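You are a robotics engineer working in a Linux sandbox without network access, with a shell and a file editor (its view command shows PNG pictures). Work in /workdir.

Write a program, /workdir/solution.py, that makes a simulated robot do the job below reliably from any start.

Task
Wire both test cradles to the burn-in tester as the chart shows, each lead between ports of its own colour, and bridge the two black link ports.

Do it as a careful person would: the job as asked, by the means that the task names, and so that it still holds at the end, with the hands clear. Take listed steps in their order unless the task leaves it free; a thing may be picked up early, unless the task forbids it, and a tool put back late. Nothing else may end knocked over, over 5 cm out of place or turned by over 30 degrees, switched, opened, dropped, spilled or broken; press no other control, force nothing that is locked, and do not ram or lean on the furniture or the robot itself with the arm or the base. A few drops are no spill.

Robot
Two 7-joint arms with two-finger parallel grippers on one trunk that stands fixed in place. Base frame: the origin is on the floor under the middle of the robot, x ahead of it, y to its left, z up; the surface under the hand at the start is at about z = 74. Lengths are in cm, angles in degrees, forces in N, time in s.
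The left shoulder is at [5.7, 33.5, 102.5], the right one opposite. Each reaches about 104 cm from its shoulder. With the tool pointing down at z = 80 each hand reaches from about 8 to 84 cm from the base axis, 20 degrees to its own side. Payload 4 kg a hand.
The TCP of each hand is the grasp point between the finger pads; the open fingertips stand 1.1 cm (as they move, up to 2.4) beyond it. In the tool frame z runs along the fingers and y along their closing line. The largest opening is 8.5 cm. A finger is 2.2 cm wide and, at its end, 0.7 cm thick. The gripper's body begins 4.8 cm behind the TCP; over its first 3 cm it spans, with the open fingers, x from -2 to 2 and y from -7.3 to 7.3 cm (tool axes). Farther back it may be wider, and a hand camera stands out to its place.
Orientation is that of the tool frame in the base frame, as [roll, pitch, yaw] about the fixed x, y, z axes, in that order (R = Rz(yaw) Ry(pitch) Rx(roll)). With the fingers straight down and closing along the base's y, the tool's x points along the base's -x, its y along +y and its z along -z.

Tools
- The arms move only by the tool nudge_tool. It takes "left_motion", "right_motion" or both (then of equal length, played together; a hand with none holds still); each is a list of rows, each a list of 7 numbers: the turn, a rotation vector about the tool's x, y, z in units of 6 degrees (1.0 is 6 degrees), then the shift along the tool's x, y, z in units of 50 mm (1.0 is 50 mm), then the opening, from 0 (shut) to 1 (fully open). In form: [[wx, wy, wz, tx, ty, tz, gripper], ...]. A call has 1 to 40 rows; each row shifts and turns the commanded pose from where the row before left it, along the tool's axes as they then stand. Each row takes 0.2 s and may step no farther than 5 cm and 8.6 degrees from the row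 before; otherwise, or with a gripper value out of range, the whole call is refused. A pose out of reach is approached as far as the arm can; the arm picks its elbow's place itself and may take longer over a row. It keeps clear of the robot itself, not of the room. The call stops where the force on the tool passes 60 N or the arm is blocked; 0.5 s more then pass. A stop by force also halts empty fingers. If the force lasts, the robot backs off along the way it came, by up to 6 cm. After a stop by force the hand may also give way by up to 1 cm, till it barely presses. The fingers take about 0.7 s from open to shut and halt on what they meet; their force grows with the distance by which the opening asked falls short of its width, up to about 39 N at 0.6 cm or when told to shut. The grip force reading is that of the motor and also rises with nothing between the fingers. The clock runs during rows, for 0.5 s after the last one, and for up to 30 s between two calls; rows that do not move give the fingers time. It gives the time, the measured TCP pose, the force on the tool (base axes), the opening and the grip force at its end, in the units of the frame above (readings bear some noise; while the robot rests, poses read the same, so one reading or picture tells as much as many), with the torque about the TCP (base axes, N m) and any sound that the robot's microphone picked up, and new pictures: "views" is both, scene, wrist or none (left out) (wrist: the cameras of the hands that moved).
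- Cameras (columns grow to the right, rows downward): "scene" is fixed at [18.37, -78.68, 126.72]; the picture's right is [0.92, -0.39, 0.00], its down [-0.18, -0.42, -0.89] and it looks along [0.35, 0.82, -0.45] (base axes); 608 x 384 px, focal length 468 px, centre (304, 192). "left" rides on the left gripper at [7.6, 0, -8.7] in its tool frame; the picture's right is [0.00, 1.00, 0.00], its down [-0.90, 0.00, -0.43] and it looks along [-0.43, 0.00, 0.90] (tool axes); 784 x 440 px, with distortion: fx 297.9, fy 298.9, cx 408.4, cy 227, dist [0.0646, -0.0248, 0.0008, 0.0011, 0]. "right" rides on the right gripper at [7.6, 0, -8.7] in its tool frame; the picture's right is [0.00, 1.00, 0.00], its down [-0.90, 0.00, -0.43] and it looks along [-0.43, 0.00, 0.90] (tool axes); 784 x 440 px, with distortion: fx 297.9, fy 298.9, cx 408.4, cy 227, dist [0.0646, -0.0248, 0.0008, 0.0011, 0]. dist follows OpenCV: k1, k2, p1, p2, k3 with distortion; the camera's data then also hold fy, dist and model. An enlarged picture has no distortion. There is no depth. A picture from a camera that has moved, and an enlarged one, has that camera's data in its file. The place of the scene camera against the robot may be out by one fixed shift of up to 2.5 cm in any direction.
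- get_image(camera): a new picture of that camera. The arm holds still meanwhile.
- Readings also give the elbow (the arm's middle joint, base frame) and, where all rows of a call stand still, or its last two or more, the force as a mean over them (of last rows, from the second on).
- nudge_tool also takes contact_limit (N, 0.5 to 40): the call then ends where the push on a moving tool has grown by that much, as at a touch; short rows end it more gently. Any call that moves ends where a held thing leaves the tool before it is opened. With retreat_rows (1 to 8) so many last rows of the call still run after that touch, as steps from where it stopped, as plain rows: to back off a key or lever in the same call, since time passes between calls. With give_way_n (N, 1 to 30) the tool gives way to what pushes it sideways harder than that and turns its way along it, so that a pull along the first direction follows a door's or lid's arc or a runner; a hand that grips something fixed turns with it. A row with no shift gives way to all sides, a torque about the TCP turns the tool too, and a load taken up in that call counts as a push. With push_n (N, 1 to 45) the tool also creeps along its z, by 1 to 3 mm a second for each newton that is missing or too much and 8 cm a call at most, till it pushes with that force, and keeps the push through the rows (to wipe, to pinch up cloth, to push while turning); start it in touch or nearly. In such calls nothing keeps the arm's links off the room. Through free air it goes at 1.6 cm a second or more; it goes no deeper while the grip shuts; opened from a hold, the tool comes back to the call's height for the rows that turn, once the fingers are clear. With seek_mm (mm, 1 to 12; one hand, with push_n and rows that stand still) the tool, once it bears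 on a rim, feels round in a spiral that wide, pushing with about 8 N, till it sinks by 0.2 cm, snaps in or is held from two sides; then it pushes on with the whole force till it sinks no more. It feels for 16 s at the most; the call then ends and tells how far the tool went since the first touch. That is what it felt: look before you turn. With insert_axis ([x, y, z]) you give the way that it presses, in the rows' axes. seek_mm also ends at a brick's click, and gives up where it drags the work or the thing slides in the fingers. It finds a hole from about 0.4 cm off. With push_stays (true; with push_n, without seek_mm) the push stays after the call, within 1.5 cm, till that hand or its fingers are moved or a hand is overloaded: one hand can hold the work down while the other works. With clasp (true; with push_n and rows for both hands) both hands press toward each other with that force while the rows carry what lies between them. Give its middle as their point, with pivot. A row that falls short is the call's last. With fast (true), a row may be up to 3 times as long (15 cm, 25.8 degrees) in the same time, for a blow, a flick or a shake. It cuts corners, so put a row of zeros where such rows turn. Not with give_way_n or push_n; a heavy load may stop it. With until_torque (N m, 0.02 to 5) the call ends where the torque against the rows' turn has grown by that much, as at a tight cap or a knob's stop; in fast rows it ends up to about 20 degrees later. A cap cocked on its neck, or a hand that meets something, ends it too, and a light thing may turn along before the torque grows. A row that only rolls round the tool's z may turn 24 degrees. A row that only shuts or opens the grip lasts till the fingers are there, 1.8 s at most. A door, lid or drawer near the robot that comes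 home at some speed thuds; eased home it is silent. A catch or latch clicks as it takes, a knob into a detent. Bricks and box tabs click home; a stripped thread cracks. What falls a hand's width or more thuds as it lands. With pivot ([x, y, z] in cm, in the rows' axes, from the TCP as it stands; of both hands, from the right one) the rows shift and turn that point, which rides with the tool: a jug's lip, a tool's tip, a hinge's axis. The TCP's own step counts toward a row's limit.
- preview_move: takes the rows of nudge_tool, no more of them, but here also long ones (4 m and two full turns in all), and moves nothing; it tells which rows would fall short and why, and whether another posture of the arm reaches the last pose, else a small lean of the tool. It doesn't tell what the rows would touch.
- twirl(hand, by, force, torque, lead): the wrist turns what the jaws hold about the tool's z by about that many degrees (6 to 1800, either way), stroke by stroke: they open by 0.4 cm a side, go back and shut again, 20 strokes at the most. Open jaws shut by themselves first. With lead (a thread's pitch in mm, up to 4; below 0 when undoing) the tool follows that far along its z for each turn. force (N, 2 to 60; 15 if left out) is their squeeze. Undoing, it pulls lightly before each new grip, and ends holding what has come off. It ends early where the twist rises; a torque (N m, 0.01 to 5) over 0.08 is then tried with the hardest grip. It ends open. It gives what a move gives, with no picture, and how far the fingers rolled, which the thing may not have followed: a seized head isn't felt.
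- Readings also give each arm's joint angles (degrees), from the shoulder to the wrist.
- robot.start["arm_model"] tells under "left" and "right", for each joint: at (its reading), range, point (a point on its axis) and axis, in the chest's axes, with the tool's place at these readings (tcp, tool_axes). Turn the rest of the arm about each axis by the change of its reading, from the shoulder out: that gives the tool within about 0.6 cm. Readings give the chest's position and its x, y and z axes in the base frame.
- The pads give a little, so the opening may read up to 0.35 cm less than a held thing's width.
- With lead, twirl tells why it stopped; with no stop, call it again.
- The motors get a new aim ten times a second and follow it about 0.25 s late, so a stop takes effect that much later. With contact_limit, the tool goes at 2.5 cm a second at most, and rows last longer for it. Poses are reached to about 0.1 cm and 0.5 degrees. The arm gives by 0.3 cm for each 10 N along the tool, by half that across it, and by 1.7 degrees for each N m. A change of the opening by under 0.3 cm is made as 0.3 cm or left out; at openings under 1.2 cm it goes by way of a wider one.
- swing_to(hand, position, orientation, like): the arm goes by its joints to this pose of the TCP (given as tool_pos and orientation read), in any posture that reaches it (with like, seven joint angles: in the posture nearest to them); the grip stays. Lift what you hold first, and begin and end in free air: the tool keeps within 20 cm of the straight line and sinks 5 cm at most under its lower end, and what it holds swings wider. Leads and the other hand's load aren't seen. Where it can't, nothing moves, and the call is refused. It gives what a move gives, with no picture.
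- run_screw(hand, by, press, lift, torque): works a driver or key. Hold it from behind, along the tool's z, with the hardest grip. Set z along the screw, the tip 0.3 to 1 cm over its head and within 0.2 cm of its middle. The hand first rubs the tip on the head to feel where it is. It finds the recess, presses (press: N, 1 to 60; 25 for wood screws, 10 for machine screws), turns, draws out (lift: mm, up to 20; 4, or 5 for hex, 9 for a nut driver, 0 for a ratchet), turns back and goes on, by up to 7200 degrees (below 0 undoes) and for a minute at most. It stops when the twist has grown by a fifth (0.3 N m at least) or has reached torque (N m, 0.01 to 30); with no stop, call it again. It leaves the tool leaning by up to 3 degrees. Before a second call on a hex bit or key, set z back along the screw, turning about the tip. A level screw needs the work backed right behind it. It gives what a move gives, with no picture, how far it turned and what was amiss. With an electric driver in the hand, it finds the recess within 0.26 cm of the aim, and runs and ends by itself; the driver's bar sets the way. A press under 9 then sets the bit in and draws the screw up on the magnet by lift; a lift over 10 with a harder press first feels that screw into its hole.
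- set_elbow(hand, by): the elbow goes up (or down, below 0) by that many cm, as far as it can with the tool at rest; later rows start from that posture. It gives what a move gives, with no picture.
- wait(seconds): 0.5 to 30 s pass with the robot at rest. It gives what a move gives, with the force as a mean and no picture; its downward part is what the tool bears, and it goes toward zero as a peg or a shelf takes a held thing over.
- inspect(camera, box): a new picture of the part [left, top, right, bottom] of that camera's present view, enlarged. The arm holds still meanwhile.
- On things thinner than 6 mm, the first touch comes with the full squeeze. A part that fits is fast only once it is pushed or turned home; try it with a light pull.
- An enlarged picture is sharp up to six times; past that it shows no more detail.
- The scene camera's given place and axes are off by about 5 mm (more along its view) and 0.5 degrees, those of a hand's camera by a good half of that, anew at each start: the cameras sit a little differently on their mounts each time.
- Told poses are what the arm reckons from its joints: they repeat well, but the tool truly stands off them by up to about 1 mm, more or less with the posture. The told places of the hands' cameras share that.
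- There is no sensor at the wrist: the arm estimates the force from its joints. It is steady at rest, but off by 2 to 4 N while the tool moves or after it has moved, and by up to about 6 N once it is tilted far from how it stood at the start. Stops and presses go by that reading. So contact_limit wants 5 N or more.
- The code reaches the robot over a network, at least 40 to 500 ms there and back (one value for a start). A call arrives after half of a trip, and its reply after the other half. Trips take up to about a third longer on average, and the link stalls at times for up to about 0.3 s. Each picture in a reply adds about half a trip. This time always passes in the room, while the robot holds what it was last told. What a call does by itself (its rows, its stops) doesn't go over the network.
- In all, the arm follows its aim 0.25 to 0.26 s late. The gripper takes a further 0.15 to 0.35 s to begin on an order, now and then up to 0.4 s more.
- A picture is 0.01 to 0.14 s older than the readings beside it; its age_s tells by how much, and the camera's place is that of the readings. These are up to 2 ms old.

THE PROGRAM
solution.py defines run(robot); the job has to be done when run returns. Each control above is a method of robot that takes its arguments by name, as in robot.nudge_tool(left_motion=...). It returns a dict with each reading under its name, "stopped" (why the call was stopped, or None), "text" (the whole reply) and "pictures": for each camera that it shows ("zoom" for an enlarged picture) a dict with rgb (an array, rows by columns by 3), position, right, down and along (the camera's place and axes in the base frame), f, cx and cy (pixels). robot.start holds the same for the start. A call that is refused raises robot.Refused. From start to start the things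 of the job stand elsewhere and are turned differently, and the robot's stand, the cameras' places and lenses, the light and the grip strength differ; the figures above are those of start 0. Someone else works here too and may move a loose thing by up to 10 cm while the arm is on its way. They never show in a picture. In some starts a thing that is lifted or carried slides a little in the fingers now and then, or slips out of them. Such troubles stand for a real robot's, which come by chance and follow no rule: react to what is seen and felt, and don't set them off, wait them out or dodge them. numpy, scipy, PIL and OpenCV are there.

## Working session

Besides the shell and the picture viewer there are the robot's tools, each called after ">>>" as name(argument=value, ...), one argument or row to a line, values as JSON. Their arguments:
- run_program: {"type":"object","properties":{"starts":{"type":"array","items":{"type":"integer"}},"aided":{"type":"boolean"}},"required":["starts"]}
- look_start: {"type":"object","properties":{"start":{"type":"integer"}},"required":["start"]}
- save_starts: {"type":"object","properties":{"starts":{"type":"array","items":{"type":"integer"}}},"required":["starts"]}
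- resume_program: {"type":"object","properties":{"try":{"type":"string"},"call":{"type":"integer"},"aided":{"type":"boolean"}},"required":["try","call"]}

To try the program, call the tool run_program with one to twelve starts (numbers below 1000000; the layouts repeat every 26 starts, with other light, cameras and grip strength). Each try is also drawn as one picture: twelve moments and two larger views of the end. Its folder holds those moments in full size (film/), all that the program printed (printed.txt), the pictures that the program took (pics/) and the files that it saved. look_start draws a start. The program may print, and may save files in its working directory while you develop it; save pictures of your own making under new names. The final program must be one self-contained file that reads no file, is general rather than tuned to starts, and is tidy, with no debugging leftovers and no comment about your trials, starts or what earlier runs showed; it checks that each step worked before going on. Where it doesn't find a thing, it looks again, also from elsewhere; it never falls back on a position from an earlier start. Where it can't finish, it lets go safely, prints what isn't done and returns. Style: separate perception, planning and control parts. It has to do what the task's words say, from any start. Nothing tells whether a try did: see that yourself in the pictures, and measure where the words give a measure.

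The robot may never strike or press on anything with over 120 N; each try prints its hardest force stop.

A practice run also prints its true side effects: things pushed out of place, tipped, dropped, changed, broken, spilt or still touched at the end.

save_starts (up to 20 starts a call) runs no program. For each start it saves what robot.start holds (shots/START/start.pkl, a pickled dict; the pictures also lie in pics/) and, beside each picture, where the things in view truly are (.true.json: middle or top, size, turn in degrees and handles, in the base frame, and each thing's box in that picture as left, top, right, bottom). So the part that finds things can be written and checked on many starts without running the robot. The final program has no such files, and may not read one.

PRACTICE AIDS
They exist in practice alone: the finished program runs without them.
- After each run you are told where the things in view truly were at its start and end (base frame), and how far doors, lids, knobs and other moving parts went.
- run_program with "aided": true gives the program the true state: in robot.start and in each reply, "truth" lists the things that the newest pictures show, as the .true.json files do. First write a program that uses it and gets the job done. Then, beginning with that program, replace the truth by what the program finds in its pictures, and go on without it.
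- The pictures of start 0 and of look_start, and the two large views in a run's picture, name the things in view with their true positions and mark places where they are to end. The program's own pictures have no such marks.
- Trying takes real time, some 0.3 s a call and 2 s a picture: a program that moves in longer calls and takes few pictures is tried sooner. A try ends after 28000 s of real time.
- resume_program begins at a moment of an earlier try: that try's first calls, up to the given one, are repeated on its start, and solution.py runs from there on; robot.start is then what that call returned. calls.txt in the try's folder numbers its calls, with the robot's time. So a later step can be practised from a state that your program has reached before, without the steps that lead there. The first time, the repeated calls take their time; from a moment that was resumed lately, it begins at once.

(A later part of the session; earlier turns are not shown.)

View /workdir/view/m1.png

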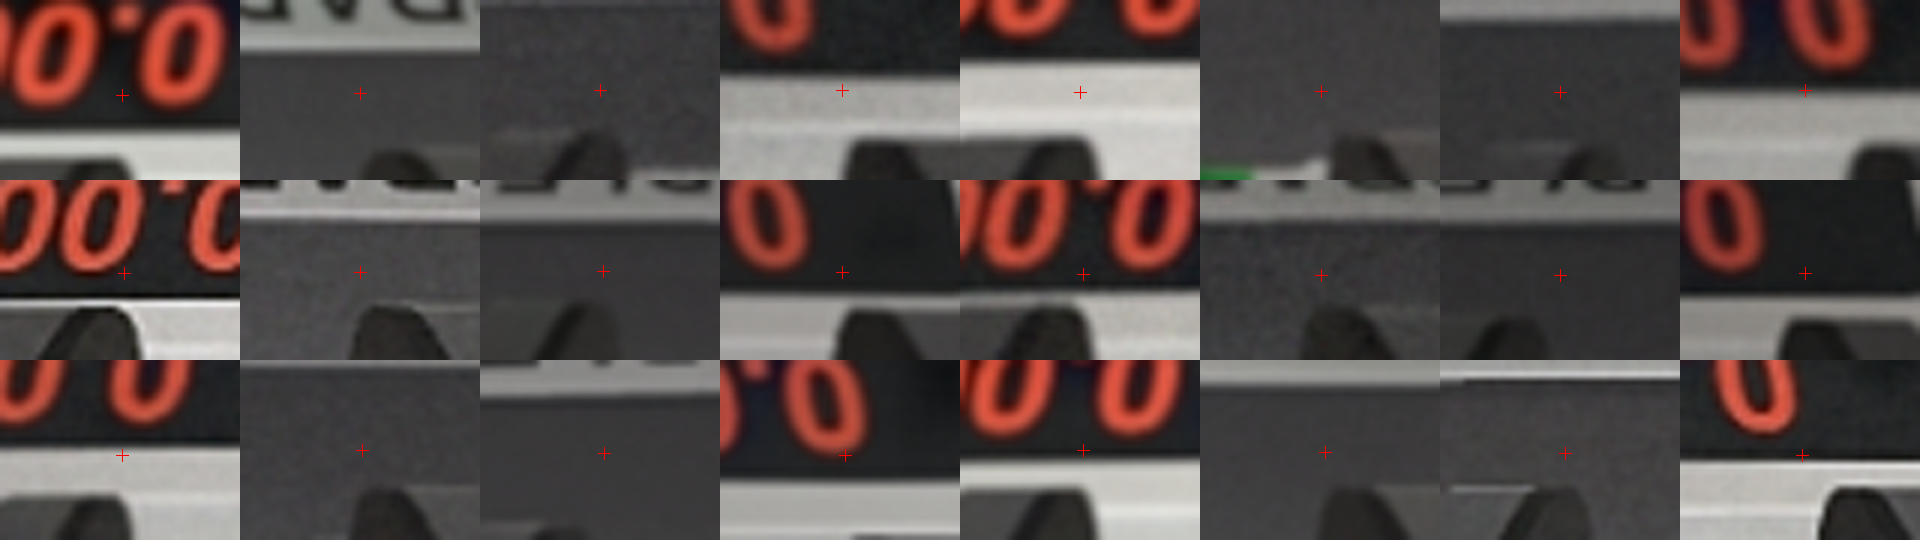

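View /workdir/view/m2.png

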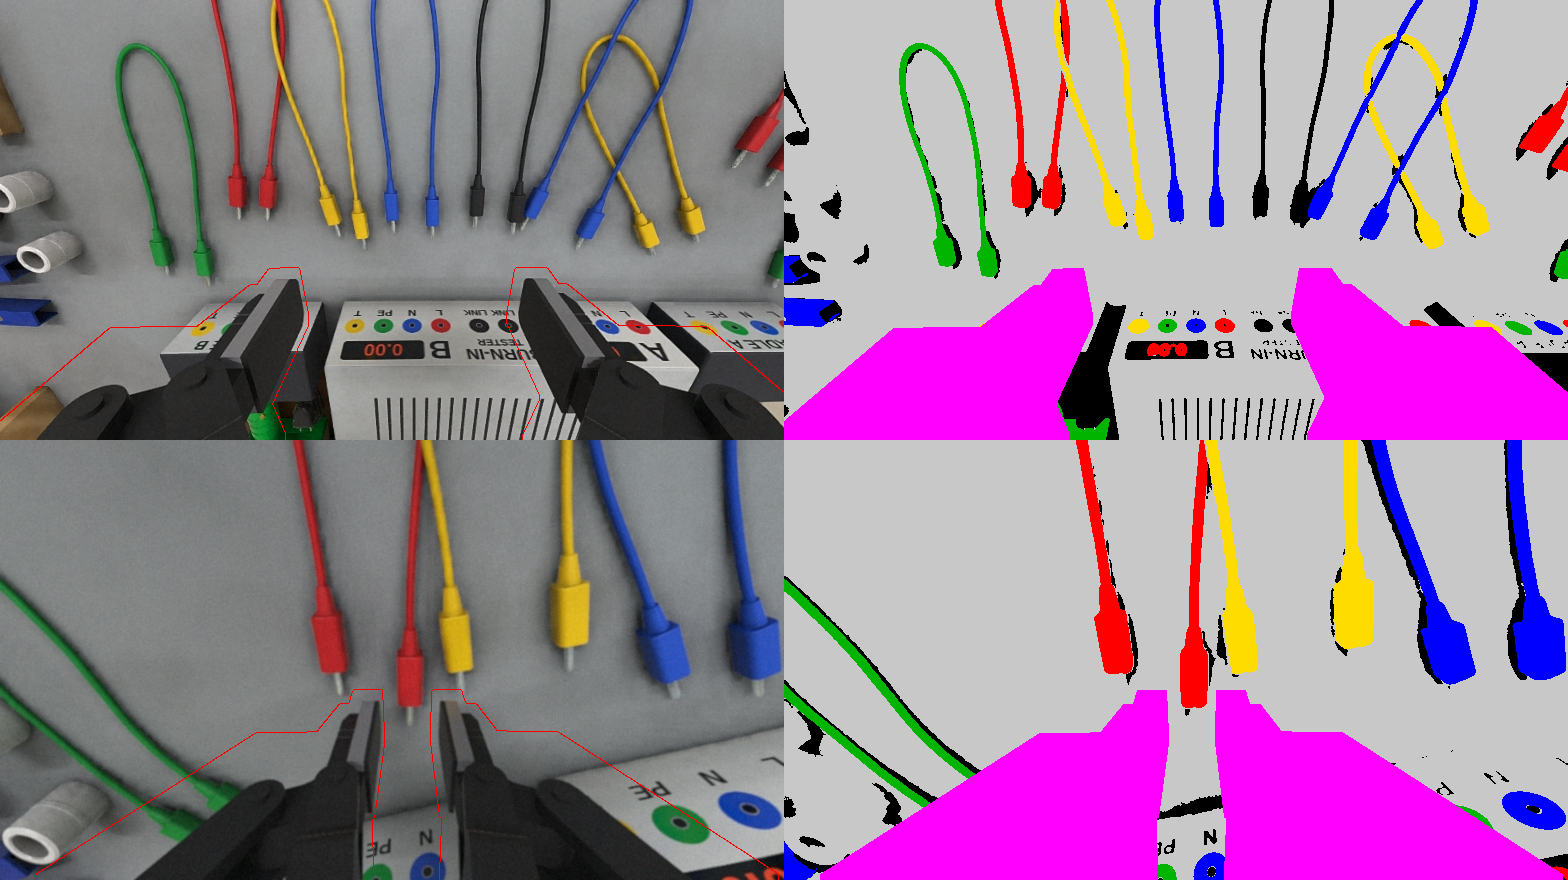

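```bash
cd /workdir; ls -la . dev src runs; wc -l src/*.py dev/*.py
```

```text
.:
total 44
drwxr-xr-x  9 agent agent 4096 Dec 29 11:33 .
drwxr-xr-x 22 root  root  4096 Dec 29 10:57 ..
drwxr-xr-x  2 agent agent 4096 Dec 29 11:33 dev
drwxr-xr-x  2 agent agent 4096 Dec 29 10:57 pics
drwxr-xr-x 11 agent agent 4096 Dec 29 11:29 runs
drwxr-xr-x 28 agent agent 4096 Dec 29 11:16 shots
-rw-r--r--  1 agent agent 5152 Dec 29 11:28 solution.py
drwxr-xr-x  2 agent agent 4096 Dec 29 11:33 src
drwxr-xr-x  3 agent agent 4096 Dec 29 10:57 start0
drwxr-xr-x  2 agent agent 4096 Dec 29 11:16 view

dev:
total 36
drwxr-xr-x 2 agent agent 4096 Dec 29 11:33 .
drwxr-xr-x 9 agent agent 4096 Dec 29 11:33 ..
-rw-r--r-- 1 agent agent 1858 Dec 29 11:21 base.py
-rw-r--r-- 1 agent agent 1637 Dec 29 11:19 cam.py
-rw-r--r-- 1 agent agent  867 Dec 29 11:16 montage.py
-rw-r--r-- 1 agent agent 1376 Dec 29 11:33 off.py
-rw-r--r-- 1 agent agent  588 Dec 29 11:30 pick.py
-rwxr-xr-x 1 agent agent  230 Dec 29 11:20 show.sh
-rw-r--r-- 1 agent agent 1040 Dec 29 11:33 t1.py

runs:
total 44
drwxr-xr-x 11 agent agent 4096 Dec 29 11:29 .
drwxr-xr-x  9 agent agent 4096 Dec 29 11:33 ..
drwxr-xr-x  4 agent agent 4096 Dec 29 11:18 003_start0
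drwxr-xr-x  4 agent agent 4096 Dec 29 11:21 004_start0
drwxr-xr-x  4 agent agent 4096 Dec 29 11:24 005_start0
drwxr-xr-x  4 agent agent 4096 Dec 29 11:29 006_start0
drwxr-xr-x  4 agent agent 4096 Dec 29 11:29 006_start14
drwxr-xr-x  4 agent agent 4096 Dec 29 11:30 006_start20
drwxr-xr-x  4 agent agent 4096 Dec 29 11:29 006_start24
drwxr-xr-x  4 agent agent 4096 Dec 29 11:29 006_start3
drwxr-xr-x  4 agent agent 4096 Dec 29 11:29 006_start7

src:
total 28
drwxr-xr-x 2 agent agent 4096 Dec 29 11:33 .
drwxr-xr-x 9 agent agent 4096 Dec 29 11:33 ..
-rw-r--r-- 1 agent agent 5184 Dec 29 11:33 a_model.py
-rw-r--r-- 1 agent agent 9934 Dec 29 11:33 b_view.py
  140 src/a_model.py
  207 src/b_view.py
   29 dev/base.py
   32 dev/cam.py
   15 dev/montage.py
   23 dev/off.py
   11 dev/pick.py
   17 dev/t1.py
  474 total
```

```bash
cd /workdir; cat src/a_model.py src/b_view.py
```

```text
"""Wire two test cradles to a burn-in tester and bridge its link ports.

Parts of this file:
  models      what the plugs, the ports and the gripper look like
  perception  camera calibration, port map, loose plugs, cords, obstacles
  planning    which plug to take next, how to reach it and where to put it
  control     arm motion, picking, plugging in, and the job itself

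Lengths are in cm, angles in degrees, forces in N.
"""
import itertools
from dataclasses import dataclass, field

import cv2
import numpy as np
from scipy import ndimage
from scipy.optimize import least_squares
from scipy.spatial import cKDTree
from scipy.spatial.transform import Rotation

# ======================================================================
# Models
# ======================================================================

UP = np.array([0.0, 0.0, 1.0])
SIDE = {"left": 1.0, "right": -1.0}

RED, BLUE, GREEN, YELLOW, BLACK = range(1, 6)
COLOUR_NAME = {RED: "red", BLUE: "blue", GREEN: "green", YELLOW: "yellow", BLACK: "black"}
HUE_RANGE = {RED: (342, 376), BLUE: (208, 242), GREEN: (112, 152), YELLOW: (38, 62)}

# The ports from left to right, and the pairs of them that the chart joins.
CHANNEL = (RED, BLUE, GREEN, YELLOW)
PORT_COLOUR = CHANNEL * 2 + (BLACK, BLACK) + CHANNEL * 2
PORT_PANEL = ("cradle A",) * 4 + ("tester",) * 10 + ("cradle B",) * 4
CHART = [(k, k + 4) for k in (0, 1, 2, 3, 10, 11, 12, 13)] + [(8, 9)]
PANEL_HEIGHT = {"cradle A": 7.6, "tester": 9.2, "cradle B": 7.6}
PANEL_BORDER = 2.6
NOMINAL_TABLE = 74.0
PORT_HEIGHT = 4.2
PORT_PITCH = 3.0
HOLE_RADIUS, RING_RADIUS, DISC_RADIUS = 0.24, 0.33, 1.0

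# A plug's frame: origin in the middle of its body, x toward the pin.
BODY_HALF_LENGTH, BODY_HALF_WIDTH, BODY_ROUNDING = 1.4, 0.65, 0.2
PIN_TIP, PIN_RADIUS = 3.0, 0.2
SLEEVE_END, SLEEVE_RADII = -2.5, (0.45, 0.3)
CORD_RADIUS, CORD_LENGTH = 0.2, 38.0

FULL_OPENING = 8.5
PAD_HALF_LENGTH = 1.1
# Height over the fingertips, reach beyond the pad's face, half width of the finger.
FINGER_PROFILE = np.array([
    (0.0, 0.8, 1.1), (0.55, 0.8, 1.1), (0.7, 1.25, 1.1), (3.2, 1.55, 1.35), (3.7, 1.7, 1.95),
    (4.4, 3.1, 1.95), (5.1, 3.3, 1.95), (8.7, 5.9, 2.0), (10.5, 5.9, 3.9)])


class Pose:
    """A rigid frame given by its origin p and the columns of R."""

    def __init__(self, p, R):
        self.p, self.R = np.array(p, float), np.array(R, float)

    def __matmul__(self, other):
        return Pose(self.to_world(other.p), self.R @ other.R)

    def inverse(self):
        return Pose(-self.p @ self.R, self.R.T)

    def to_world(self, points):
        return np.asarray(points, float) @ self.R.T + self.p

    def to_local(self, points):
        return (np.asarray(points, float) - self.p) @ self.R

    def shifted(self, by):
        return Pose(self.p + by, self.R)

    def nudged(self, change):
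        """The frame after a shift and a turn (six numbers) along its own axes."""
        return self @ Pose(change[:3], Rotation.from_rotvec(change[3:], degrees=True).as_matrix())

    @property
    def yaw(self):
        """Heading of a plug's x, or of the side that a tool's camera looks to."""
        return np.degrees(np.arctan2(-self.R[0, 1], self.R[1, 1]))


def turn(axis, degrees):
    return Rotation.from_euler(axis, degrees, degrees=True).as_matrix()


def wrap(degrees):
    return (degrees + 180.0) % 360.0 - 180.0


def unit(v):
    return v / np.maximum(np.linalg.norm(v, axis=-1, keepdims=True), 1e-9)


def fingers_down(yaw=0.0, tilt=0.0, roll=0.0):
    """Tool axes with the fingers pointing down, then tilted forward."""
    return turn("z", yaw) @ turn("x", roll) @ turn("y", -tilt) @ np.diag([-1.0, 1.0, -1.0])


def fingertip_reach(opening):
    """How far the fingertips stand beyond the TCP."""
    return np.sqrt(5.75 ** 2 - (opening / 2 - 0.57) ** 2) - 3.33


def finger_solids(opening):
    """Corner points of convex solids that enclose the fingers, in the tool frame."""
    tip, pad = fingertip_reach(opening), opening / 2
    sections = [
        [(tip, pad, pad + 0.8, 1.1), (tip - 3.8, pad, pad + 0.8, 1.1)],
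        [(tip - 0.6, pad + 0.5, pad + 1.3, 0.8), (tip - 3.8, pad + 0.5, pad + 1.8, 1.2)],
        [(tip - 3.7, pad + 0.1, pad + 3.0, 1.9), (-7.0, 0.6, 7.3, 2.0)]]
    return [np.array([(sx * half, side * y, z) for z, inner, outer, half in section
                      for y in (inner, outer) for sx in (-1, 1)])
            for section in sections for side in (-1, 1)]


def plug_solids():
    """Surface points of the plug's body and of its cord sleeve, both convex."""
    angles = np.radians(np.arange(0, 360, 15) + 7.5)
    circle = np.column_stack([np.cos(angles), np.sin(angles)])
    section = np.sign(circle) * (BODY_HALF_WIDTH - BODY_ROUNDING) + BODY_ROUNDING * circle

    def ring(x, outline):
        return np.column_stack([np.full(len(outline), x), outline])

    body = [ring(s * x, section * k) for s in (-1, 1)
            for x, k in ((BODY_HALF_LENGTH, 0.92), (BODY_HALF_LENGTH - 0.06, 1.0))]
    sleeve = [ring(-BODY_HALF_LENGTH, SLEEVE_RADII[0] * circle), ring(SLEEVE_END, SLEEVE_RADII[1] * circle)]
    return np.vstack(body), np.vstack(sleeve)


PLUG_BODY, PLUG_SLEEVE = plug_solids()


# ======================================================================
# Perception: pictures
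# ======================================================================

HIDDEN = 9


@dataclass
class Camera:
    """What has been learnt about one hand camera."""
    mount_error: np.ndarray = field(default_factory=lambda: np.zeros(6))
    table_colour: np.ndarray = None


class View:
    """One picture of a hand camera, with the tool's pose and opening at that time."""

    def __init__(self, picture, camera, tool, opening):
        axes = np.column_stack([picture["right"], picture["down"], picture["along"]])
        self.told = Pose(picture["position"], Rotation.from_matrix(axes).as_matrix())
        self.pose = self.told.nudged(camera.mount_error)
        self.tool, self.opening = tool, opening
        self.focal = np.array([picture["f"], picture.get("fy", picture["f"])])
        self.centre = np.array([picture["cx"], picture["cy"]])
        self.dist = np.array(picture.get("dist", np.zeros(5)), float)
        rgb = np.asarray(picture["rgb"], np.float32)
        self.size = np.array(rgb.shape[1::-1])
        if camera.table_colour is None:
            camera.table_colour = np.median(rgb[20:150, 200:600].reshape(-1, 3), axis=0)
        self.rgb = rgb / camera.table_colour.astype(np.float32)
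        self.fingers = self.silhouette([tool.to_world(s) for s in finger_solids(opening)], grow=5)
        self.labels = self._classify()

    def _classify(self):
        """Each pixel's lead colour, 0 for none and HIDDEN where a finger is."""
        smooth = cv2.GaussianBlur(self.rgb, (0, 0), 0.6)
        hue, saturation, value = cv2.split(cv2.cvtColor(smooth, cv2.COLOR_RGB2HSV))
        labels = np.zeros(hue.shape, np.uint8)
        background = np.median(value[~self.fingers & (saturation < 0.15)])
        labels[value < 0.58 * min(background, 1.1)] = BLACK
        for colour, (low, high) in HUE_RANGE.items():
            labels[((hue - low) % 360 < high - low) & (saturation > 0.3) & (saturation * value > 0.2)] = colour
        labels[self.fingers] = HIDDEN
        return labels

    def _distort(self, x, y):
        k1, k2, p1, p2, k3 = self.dist
        r2 = np.minimum(x * x + y * y, 3.0)
        gain = 1 + r2 * (k1 + r2 * (k2 + r2 * k3))
        return (x * gain + 2 * p1 * x * y + p2 * (r2 + 2 * x * x),
                y * gain + 2 * p2 * x * y + p1 * (r2 + 2 * y * y))

    def project(self, points, pose=None):
        local = (pose or self.pose).to_local(points)
        depth = np.maximum(local[..., 2], 0.5)
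        return np.stack(self._distort(local[..., 0] / depth, local[..., 1] / depth), -1) * self.focal + self.centre

    def rays(self, pixels):
        seen = (np.asarray(pixels, float) - self.centre) / self.focal
        ideal = seen.copy()
        for _ in range(8):
            ideal += seen - np.stack(self._distort(ideal[..., 0], ideal[..., 1]), -1)
        return np.concatenate([ideal, np.ones_like(ideal[..., :1])], -1) @ self.pose.R.T

    def on_level(self, pixels, z):
        """Where the pixels' rays meet the level plane at height z."""
        rays = self.rays(pixels)
        return self.pose.p + rays * ((z - self.pose.p[2]) / np.minimum(rays[..., 2:], -1e-3))

    def silhouette(self, solids, grow=0):
        mask = np.zeros(self.size[::-1], np.uint8)
        for solid in solids:
            outline = cv2.convexHull(np.round(self.project(solid) - 0.5).clip(-9e3, 9e3).astype(np.int32))
            cv2.fillConvexPoly(mask, outline, 1)
        return cv2.dilate(mask, np.ones((2 * grow + 1,) * 2, np.uint8)) > 0

    def labels_at(self, points):
        return sample(self.labels, self.project(points), cv2.INTER_NEAREST, HIDDEN)


def sample(image, pixels, mode=cv2.INTER_LINEAR, outside=0):
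    """The image's values at an array of pixel positions of any shape."""
    shape, flat = pixels.shape[:-1], pixels.reshape(-1, 2).astype(np.float32) - 0.5
    padded = np.zeros((len(flat) // 1024 + 1, 1024, 2), np.float32)
    padded.reshape(-1, 2)[:len(flat)] = flat
    values = cv2.remap(image, padded, None, mode, borderMode=cv2.BORDER_CONSTANT, borderValue=outside)
    return values.reshape((-1,) + image.shape[2:])[:len(flat)].reshape(shape + image.shape[2:])


# ======================================================================
# Perception: ports
# ======================================================================

class Rig:
    """The row of ports and the three boxes that carry them."""

    def __init__(self, ports):
        self.ports = np.array(ports, float)
        along = np.linalg.svd(self.ports[:, :2] - self.ports[:, :2].mean(0))[2][0]
        self.yaw = np.degrees(np.arctan(-along[0] / along[1]))
        self.table = np.median(self.ports[:, 2]) - PORT_HEIGHT
        self.frame = Pose([*self.ports[:, :2].mean(0), self.table], turn("z", self.yaw))
        self.inward, self.leftward = self.frame.R[:, 0], self.frame.R[:, 1]

    def port_pose(self, port):
        return Pose(self.ports[port], self.frame.R)

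    def seat(self, port):
        """The pose of a plug that is home in this port."""
        return self.port_pose(port).shifted(-BODY_HALF_LENGTH * self.inward)

    def in_boxes(self, points, margin=0.0):
        local, inside = self.frame.to_local(points), False
        offsets = self.frame.to_local(self.ports)[:, 1]
        for panel, height in PANEL_HEIGHT.items():
            span = offsets[np.array(PORT_PANEL) == panel]
            inside = inside | ((local[..., 0] > -margin) & (local[..., 2] < height + margin)
                               & (abs(local[..., 1] - span.mean()) < np.ptp(span) / 2 + PANEL_BORDER + margin))
        return inside


def find_rig(view):
    """A rough port map from one picture that shows all four channels, or None."""
    spots = {}
    for colour in CHANNEL:
        _, _, stats, centres = cv2.connectedComponentsWithStats((view.labels == colour).astype(np.uint8))
        plausible = (stats[:, 4] > 25) & (stats[:, 4] < 900)
        spots[colour] = view.on_level(centres[plausible] + 0.5, NOMINAL_TABLE + PORT_HEIGHT)
    channels = []
    for first in spots[RED]:
        row = [first]
        for colour in CHANNEL[1:]:
            gaps = np.linalg.norm(spots[colour] - (row[-1] - [0, PORT_PITCH, 0]), axis=1)
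            if len(gaps) and gaps.min() < 0.9:
                row.append(spots[colour][gaps.argmin()])
        if len(row) == len(CHANNEL):
            channels.append(np.array(row))
    channels.sort(key=lambda row: -row[0, 1])
    for rows in itertools.combinations(channels, 4):
        middle = (rows[1][-1] + rows[2][0]) / 2
        half = unit(rows[1][-1] - rows[2][0]) * PORT_PITCH / 2
        rig = Rig(np.vstack([rows[0], rows[1], middle + half, middle - half, rows[2], rows[3]]))
        if abs(rig.frame.to_local(rig.ports)[:, 0]).max() < 1.0:
            return rig
    return None


def locate_port(view, guess, radius, search):
    """The pixel of an empty port's middle near the guessed pose, or None.

    The panel is rectified and matched with the port's pattern out to the
    given radius; in the weakest colour channel all ports look alike.
    """
    step = radius / 30
    ticks = step * np.arange(-30 - round(search / step), 31 + round(search / step))
    pixels = view.project(guess.to_world(np.stack(np.broadcast_arrays(0.0, ticks[None], ticks[:, None]), -1)))
    patch = sample(view.rgb.min(2), pixels)
    r = step * np.hypot(*np.mgrid[-30:31, -30:31])
    pattern = np.select([r < HOLE_RADIUS, r < RING_RADIUS, r < DISC_RADIUS], [0.25, 0.8, 0.27], 1.0)
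    match = cv2.matchTemplate(patch, cv2.GaussianBlur(pattern.astype(np.float32), (0, 0), 0.04 / step),
                              cv2.TM_CCOEFF_NORMED)
    row, col = np.unravel_index(match.argmax(), match.shape)
    if match[row, col] < 0.6 or not (0 < row < len(match) - 1 and 0 < col < len(match) - 1):
        return None
    offset = [ticks[30 + i] + step * (c - a) / (2 * (2 * b - a - c) + 1e-9)
              for i, (a, b, c) in ((col, match[row, col - 1:col + 2]), (row, match[row - 1:row + 2, col]))]
    return view.project(guess.to_world([0.0, *offset]))


def calibrate(views, rig):
    """Fit the camera's mounting error and the ports to pictures from several sides.

    Returns the error, the port map in this arm's own reckoning and the number
    of sightings of each port that agree with the fit.
    """
    corners = 1.6 * np.array([(0, a, b) for a in (-1, 0, 1) for b in (-1, 0, 1)])
    sightings = []
    for view in views:
        clear = [k for k in range(len(rig.ports))
                 if (view.labels_at(rig.port_pose(k).to_world(corners)) != HIDDEN).all()
                 and unit(rig.ports[k] - view.pose.p) @ rig.inward > 0.45]
        found = {k: locate_port(view, rig.port_pose(k), 1.25, 0.9) for k in clear}
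        ports = [k for k in clear if found[k] is not None]
        if ports:
            sightings.append((view, ports, np.array([found[k] for k in ports])))
    guess = rig.frame.to_local(rig.ports)

    def unpack(x):
        local = np.column_stack([np.zeros(len(guess)), guess[:, 1], np.full(len(guess), PORT_HEIGHT)])
        return x[:6], rig.frame.nudged(x[6:12]).to_world(local + x[12:].reshape(-1, 3))

    def misses(x):
        error, ports = unpack(x)
        return [view.project(ports[seen], view.told.nudged(error)) - pixels for view, seen, pixels in sightings]

    def residuals(x):
        spread = np.concatenate([[0.3] * 3 + [0.4] * 3, [1, 1, 1, 0.1, 0.01, 1], [0.02, 0.3, 0.02] * len(guess)])
        return np.concatenate([miss.ravel() / 0.5 for miss in misses(x)] + [x / spread])

    best = least_squares(residuals, np.zeros(12 + guess.size), loss="soft_l1", max_nfev=30).x
    support = np.zeros(len(guess), int)
    for (_, seen, _), miss in zip(sightings, misses(best)):
        support[seen] += np.linalg.norm(miss, axis=1) < 2.5
    error, ports = unpack(best)
    return error, Rig(ports), support
```

```bash
cd /workdir; cat dev/base.py dev/off.py dev/t1.py dev/pick.py dev/montage.py; cat solution.py | head -120
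```

```text
import numpy as np, cv2, time
from scipy.spatial.transform import Rotation as Rot

def rot_of(r, hand):
    return Rot.from_euler('xyz', r[hand+'_orientation'], degrees=True).as_matrix()
def pos_of(r, hand):
    return np.array(r[hand+'_tool_pos'], float)
def down(yaw=0, tilt=0):
    return Rot.from_euler('z', yaw, degrees=True).as_matrix() @ Rot.from_euler('y', -tilt, degrees=True).as_matrix() @ np.diag([-1.,1,-1])
def rows_to(p0,R0,p1,R1,g,step=4.5,turn=8.0):
    rv=Rot.from_matrix(R0.T@R1).as_rotvec(degrees=True)
    n=int(max(1,np.ceil(np.linalg.norm(p1-p0)/step),np.ceil(np.linalg.norm(rv)/turn)))
    rows=[]; R=R0; dR=Rot.from_rotvec(rv/n,degrees=True).as_matrix()
    for i in range(n):
        rows.append([*(rv/n/6).tolist(),*(R.T@(p1-p0)/n/5).tolist(),float(g)]); R=R@dR
    return rows
class Bot:
    def __init__(s,robot):
        s.robot=robot; s.r=robot.start; s.g={h:min(1,robot.start[h+'_gripper_width']/8.5) for h in('left','right')}
        s.p={h:pos_of(s.r,h) for h in s.g}; s.R={h:rot_of(s.r,h) for h in s.g}
    def go(s,hand,p=None,R=None,g=None,step=4.5,still=0,**kw):
        if g is not None: s.g[hand]=g
        R=s.R[hand] if R is None else R; p=s.p[hand] if p is None else np.array(p,float)
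        rows=rows_to(s.p[hand],s.R[hand],p,R,s.g[hand],step)+[[0,0,0,0,0,0,s.g[hand]]]*still
        s.r=r=s.robot.nudge_tool(**{hand+'_motion':rows},**kw)
        s.p[hand],s.R[hand]=(pos_of(r,hand),rot_of(r,hand)) if r['stopped'] else (p,R)
        print('go',hand,np.round(p,2),'->',r[hand+'_tool_pos'],r[hand+'_orientation'],'F',r[hand+'_ft_force'],r[hand+'_wrist_torque'],'w',r[hand+'_gripper_width'],r[hand+'_gripper_force'],'t',r['clock'],[l for l in r['text'].split('\n') if not l.startswith(('left','right','chest','clock'))])
        return r
    def by(s,hand,d,**kw): return s.go(hand,s.p[hand]+np.array(d,float),**kw)
import sys,glob,json,os,time
sys.path.insert(0,'/workdir/dev')
import cam as _cam
from montage import montage
for _f in sorted(glob.glob('/workdir/src/*.py')): exec(compile(open(_f).read(),_f,'exec'))
np.set_printoptions(precision=2,suppress=True,linewidth=160)
def files(run): return [f for f in sorted(glob.glob(f'/workdir/runs/{run}/pics/*.png'),key=lambda f:(int(f.split('/')[-1].split('_')[0]),f)) if '/000_' not in f]
_a=np.radians(25.53)
MOUNT=Pose([7.6,0,-8.69],np.array([[0,1,0],[-np.cos(_a),0,-np.sin(_a)],[-np.sin(_a),0,np.cos(_a)]]).T)
def mkview(f,camera,opening=8.5):
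    p=_cam.load(f); told=Pose(p['position'],np.column_stack([p['right'],p['down'],p['along']]))
    return View(p,camera,told@MOUNT.inverse(),opening)
PAL=np.zeros((256,3),np.uint8); PAL[0]=(200,200,200); PAL[1]=(0,0,255);PAL[2]=(255,0,0);PAL[3]=(0,180,0);PAL[4]=(0,220,255);PAL[5]=(0,0,0);PAL[9]=(255,0,255)
def bgr(v): return np.ascontiguousarray((v.rgb*140).clip(0,255).astype(np.uint8)[:,:,::-1])
def calib006(s):
    F=files(f'006_start{s}'); cams={'left':Camera(),'right':Camera()}
    rig0=find_rig(mkview(F[0],cams['left'])); out={}
    for h,o in(('left',1),('right',12)):
        if h=='right': mkview(F[20],cams[h])
        vs=[mkview(f,cams[h]) for f in F[o:o+7]]
        e,rig,sup=calibrate(vs,rig0); cams[h].mount_error=e
        out[h]=(cams[h],rig,sup,F[o:o+11])
    return out
from off import *
ims=[]
for s in(0,3,7,14,20,24):
    t=time.time(); C=calib006(s)
    for h,(c,rig,sup,F) in C.items():
        v=mkview(F[0],c)
        tip=v.project(v.tool.to_world([[1.1,-4.25,1.1],[1.1,4.25,1.1]]))
        print(s,h,c.mount_error,'yaw %.2f'%rig.yaw,rig.frame.p,sup,tip.ravel())
        im=bgr(v); 
        for q in tip:
            crop=cv2.resize(im[int(q[1])-15:int(q[1])+15,int(q[0])-20:int(q[0])+20],None,fx=6,fy=6,interpolation=cv2.INTER_CUBIC)
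            cv2.drawMarker(crop,(int((20+q[0]%1)*6),int((15+q[1]%1)*6)),(0,0,255),cv2.MARKER_CROSS,12); ims.append(crop)
    print('   L-R',(C['left'][1].ports-C['right'][1].ports)[8], 'gaps',-np.diff(C['left'][1].ports[:10,1]), time.time()-t)
montage(ims,8,'/workdir/view/m1.png')
v=mkview(F[8],c); im=bgr(v); im[cv2.Canny(v.fingers.astype('uint8')*255,50,100)>0]=(0,0,255)
v2=mkview(files('003_start0')[2],c,2.53); im2=bgr(v2); im2[cv2.Canny(v2.fingers.astype('uint8')*255,50,100)>0]=(0,0,255)
montage([im,PAL[v.labels],im2,PAL[v2.labels]],2,'/workdir/view/m2.png')
import sys,glob
sys.path.insert(0,'/workdir/dev')
from montage import montage
# pick.py cols scale run:idx,idx ...
files=[];lab=[]
for a in sys.argv[3:]:
    run,idx=a.split(':'); fs=[f for f in sorted(glob.glob(f'/workdir/runs/{run}/pics/*.png'),key=lambda f:(int(f.split('/')[-1].split('_')[0]),f)) if '/000_' not in f]
    for i in idx.split(','):
        ii=range(int(i.split('~')[0]),int(i.split('~')[1])+1) if '~' in i else [int(i)]
        for j in ii: files.append(fs[j]); lab.append(f'{run[4:]}:{j}')
montage(files,int(sys.argv[1]),'/workdir/view/m1.png',float(sys.argv[2]),lab)
import sys, cv2, numpy as np
def montage(files, cols, out, scale=1.0, labels=None):
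    ims=[cv2.imread(f) if isinstance(f,str) else f for f in files]
    h=max(i.shape[0] for i in ims); w=max(i.shape[1] for i in ims)
    rows=(len(ims)+cols-1)//cols
    M=np.zeros((rows*h,cols*w,3),np.uint8)
    for k,i in enumerate(ims):
        i=i.copy()
        if labels: cv2.putText(i,str(labels[k]),(5,22),0,0.7,(0,255,255),2)
        M[(k//cols)*h:(k//cols)*h+i.shape[0],(k%cols)*w:(k%cols)*w+i.shape[1]]=i
    if scale!=1: M=cv2.resize(M,None,fx=scale,fy=scale,interpolation=cv2.INTER_AREA if scale<1 else cv2.INTER_CUBIC)
    cv2.imwrite(out,M)
if __name__=='__main__':
    out,cols,scale=sys.argv[1],int(sys.argv[2]),float(sys.argv[3])
    montage(sys.argv[4:],cols,out,scale,[f.split('/')[-3]+'/'+f.split('/')[-1][:-4] if f.count('/')>=2 else f for f in sys.argv[4:]])
import numpy as np, cv2, time
from scipy.spatial.transform import Rotation as Rot

def rot_of(r, hand):
    return Rot.from_euler('xyz', r[hand+'_orientation'], degrees=True).as_matrix()
def pos_of(r, hand):
    return np.array(r[hand+'_tool_pos'], float)
def down(yaw=0, tilt=0):
    return Rot.from_euler('z', yaw, degrees=True).as_matrix() @ Rot.from_euler('y', -tilt, degrees=True).as_matrix() @ np.diag([-1.,1,-1])
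def rows_to(p0,R0,p1,R1,g,step=4.5,turn=8.0):
    rv=Rot.from_matrix(R0.T@R1).as_rotvec(degrees=True)
    n=int(max(1,np.ceil(np.linalg.norm(p1-p0)/step),np.ceil(np.linalg.norm(rv)/turn)))
    rows=[]; R=R0; dR=Rot.from_rotvec(rv/n,degrees=True).as_matrix()
    for i in range(n):
        rows.append([*(rv/n/6).tolist(),*(R.T@(p1-p0)/n/5).tolist(),float(g)]); R=R@dR
    return rows
class Bot:
    def __init__(s,robot):
        s.robot=robot; s.r=robot.start; s.g={h:min(1,robot.start[h+'_gripper_width']/8.5) for h in('left','right')}
        s.p={h:pos_of(s.r,h) for h in s.g}; s.R={h:rot_of(s.r,h) for h in s.g}
    def go(s,hand,p=None,R=None,g=None,step=4.5,still=0,**kw):
        if g is not None: s.g[hand]=g
        R=s.R[hand] if R is None else R; p=s.p[hand] if p is None else np.array(p,float)
        rows=rows_to(s.p[hand],s.R[hand],p,R,s.g[hand],step)+[[0,0,0,0,0,0,s.g[hand]]]*still
        s.r=r=s.robot.nudge_tool(**{hand+'_motion':rows},**kw)
        s.p[hand],s.R[hand]=(pos_of(r,hand),rot_of(r,hand)) if r['stopped'] else (p,R)
        print('go',hand,np.round(p,2),'->',r[hand+'_tool_pos'],r[hand+'_orientation'],'F',r[hand+'_ft_force'],r[hand+'_wrist_torque'],'w',r[hand+'_gripper_width'],r[hand+'_gripper_force'],'t',r['clock'],[l for l in r['text'].split('\n') if not l.startswith(('left','right','chest','clock'))])
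        return r
    def by(s,hand,d,**kw): return s.go(hand,s.p[hand]+np.array(d,float),**kw)
import numpy as np, cv2, json
def load(png):
    j=json.load(open(png[:-4]+'.json')); j={k:(np.array(v) if isinstance(v,list) else v) for k,v in j.items()}
    j['rgb']=cv2.imread(png)[:,:,::-1].copy(); return j
def project(p,P):
    d=np.asarray(P,float)-p['position']
    z=d@p['along']; x=d@p['right']/z; y=d@p['down']/z
    if 'dist' in p:
        k1,k2,p1,p2,k3=p['dist']; r2=x*x+y*y; g=1+k1*r2+k2*r2**2+k3*r2**3
        x,y=x*g+2*p1*x*y+p2*(r2+2*x*x), y*g+p1*(r2+2*y*y)+2*p2*x*y
    return np.stack([p['cx']+p['f']*x,p['cy']+p.get('fy',p['f'])*y],-1)
def top(p,z=74.6,xr=(28,72),yr=(-50,50),res=8):
    xs=np.arange(xr[1],xr[0],-1/res); ys=np.arange(yr[1],yr[0],-1/res)
    X,Y=np.meshgrid(xs,ys,indexing='ij'); uv=project(p,np.stack([X,Y,np.full_like(X,z)],-1)).astype(np.float32)-0.5
    return cv2.remap(p['rgb'],uv[...,0],uv[...,1],cv2.INTER_LINEAR)
def rays(p,uv):
    uv=np.atleast_2d(np.asarray(uv,float))
    x=(uv[:,0]-p['cx'])/p['f']; y=(uv[:,1]-p['cy'])/p.get('fy',p['f'])
    if 'dist' in p:
        k1,k2,p1,p2,k3=p['dist']; x0,y0=x.copy(),y.copy()
        for _ in range(12):
            r2=x*x+y*y; g=1+k1*r2+k2*r2**2+k3*r2**3
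            x,y=(x0-2*p1*x*y-p2*(r2+2*x*x))/g,(y0-p1*(r2+2*y*y)-2*p2*x*y)/g
    d=p['along']+x[:,None]*p['right']+y[:,None]*p['down']
    return d/np.linalg.norm(d,axis=1,keepdims=True)
def tri(obs):
    A=np.zeros((3,3)); b=np.zeros(3)
    for p,uv in obs:
        d=rays(p,uv)[0]; M=np.eye(3)-np.outer(d,d); A+=M; b+=M@p['position']
    return np.linalg.solve(A,b)
def hit(p,uv,n,c):
    d=rays(p,uv); n=np.asarray(n,float); t=(c-p['position']@n)/(d@n); return p['position']+t[:,None]*d
HUE={'R':358,'B':225,'G':133,'Y':45}
def groups(p):
    rgb=p['rgb'].astype(np.float32)
    g=np.median(rgb[20:150,200:600].reshape(-1,3),axis=0)
    hsv=cv2.cvtColor(cv2.GaussianBlur(rgb/g*0.5,(0,0),0.8).astype(np.float32),cv2.COLOR_RGB2HSV)
    P={}
    for c,h in HUE.items():
        m=((np.abs((hsv[...,0]-h+180)%360-180)<14)&(hsv[...,1]>0.35)).astype(np.uint8)
        n,l,st,ce=cv2.connectedComponentsWithStats(m)
        k=(st[:,4]>30)&(st[:,4]<700)
        P[c]=hit(p,ce[k]+0.5,[0,0,1],78.2)
    out=[]
    for r in P['R']:
        row=[r]
        for c in 'BGY':
            d=np.linalg.norm(P[c]-(row[-1]+[0,-3,0]),axis=1)
            if d.min()<0.9: row.append(P[c][d.argmin()])
        if len(row)==4: out.append(np.array(row))
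    return sorted(out,key=lambda r:-r[0,1])
def ori(yaw,tilt,roll=0): return Rot.from_euler('x',roll,degrees=True).as_matrix()@down(yaw,tilt)
def run(robot):
    b=Bot(robot)
    b.go('right',[45,-36,102],down(0,10),g=1)
    G=groups(b.go('left',[46,8,98],down(0,30),g=1,still=1,views='wrist')['pictures']['left'])
    print('GROUPS',[g.mean(0).round(2).tolist() for g in G])
    for H,s,gg in(('left',1,G[:2]),('right',-1,G[-2:])):
        fx,yc,_=np.concatenate(gg).mean(0)
        for dx,dy,z,yaw,tilt,roll in[(-10,0,88,0,35,0),(-9,-9*s,87,35*s,25,0),(-9,4*s,87,-20*s,25,0),(-7,0,88,0,20,20*s),(-7,0,88,0,20,-20*s),(-5,-6*s,83,0,8,0),(-5,6*s,83,0,8,0)]:
            b.go(H,[fx+dx,yc+dy,z],ori(yaw,tilt,roll),still=1,views='wrist')
        for dx,dy,z in[(-7,0,94),(-15,-9*s,94),(-15,12*s,94),(-23,0,98)]:
            b.go(H,[fx+dx,yc+dy,z],ori(0,0),still=1,views='wrist')
        b.go(H,[45,40*s,102],down(0,10))
```

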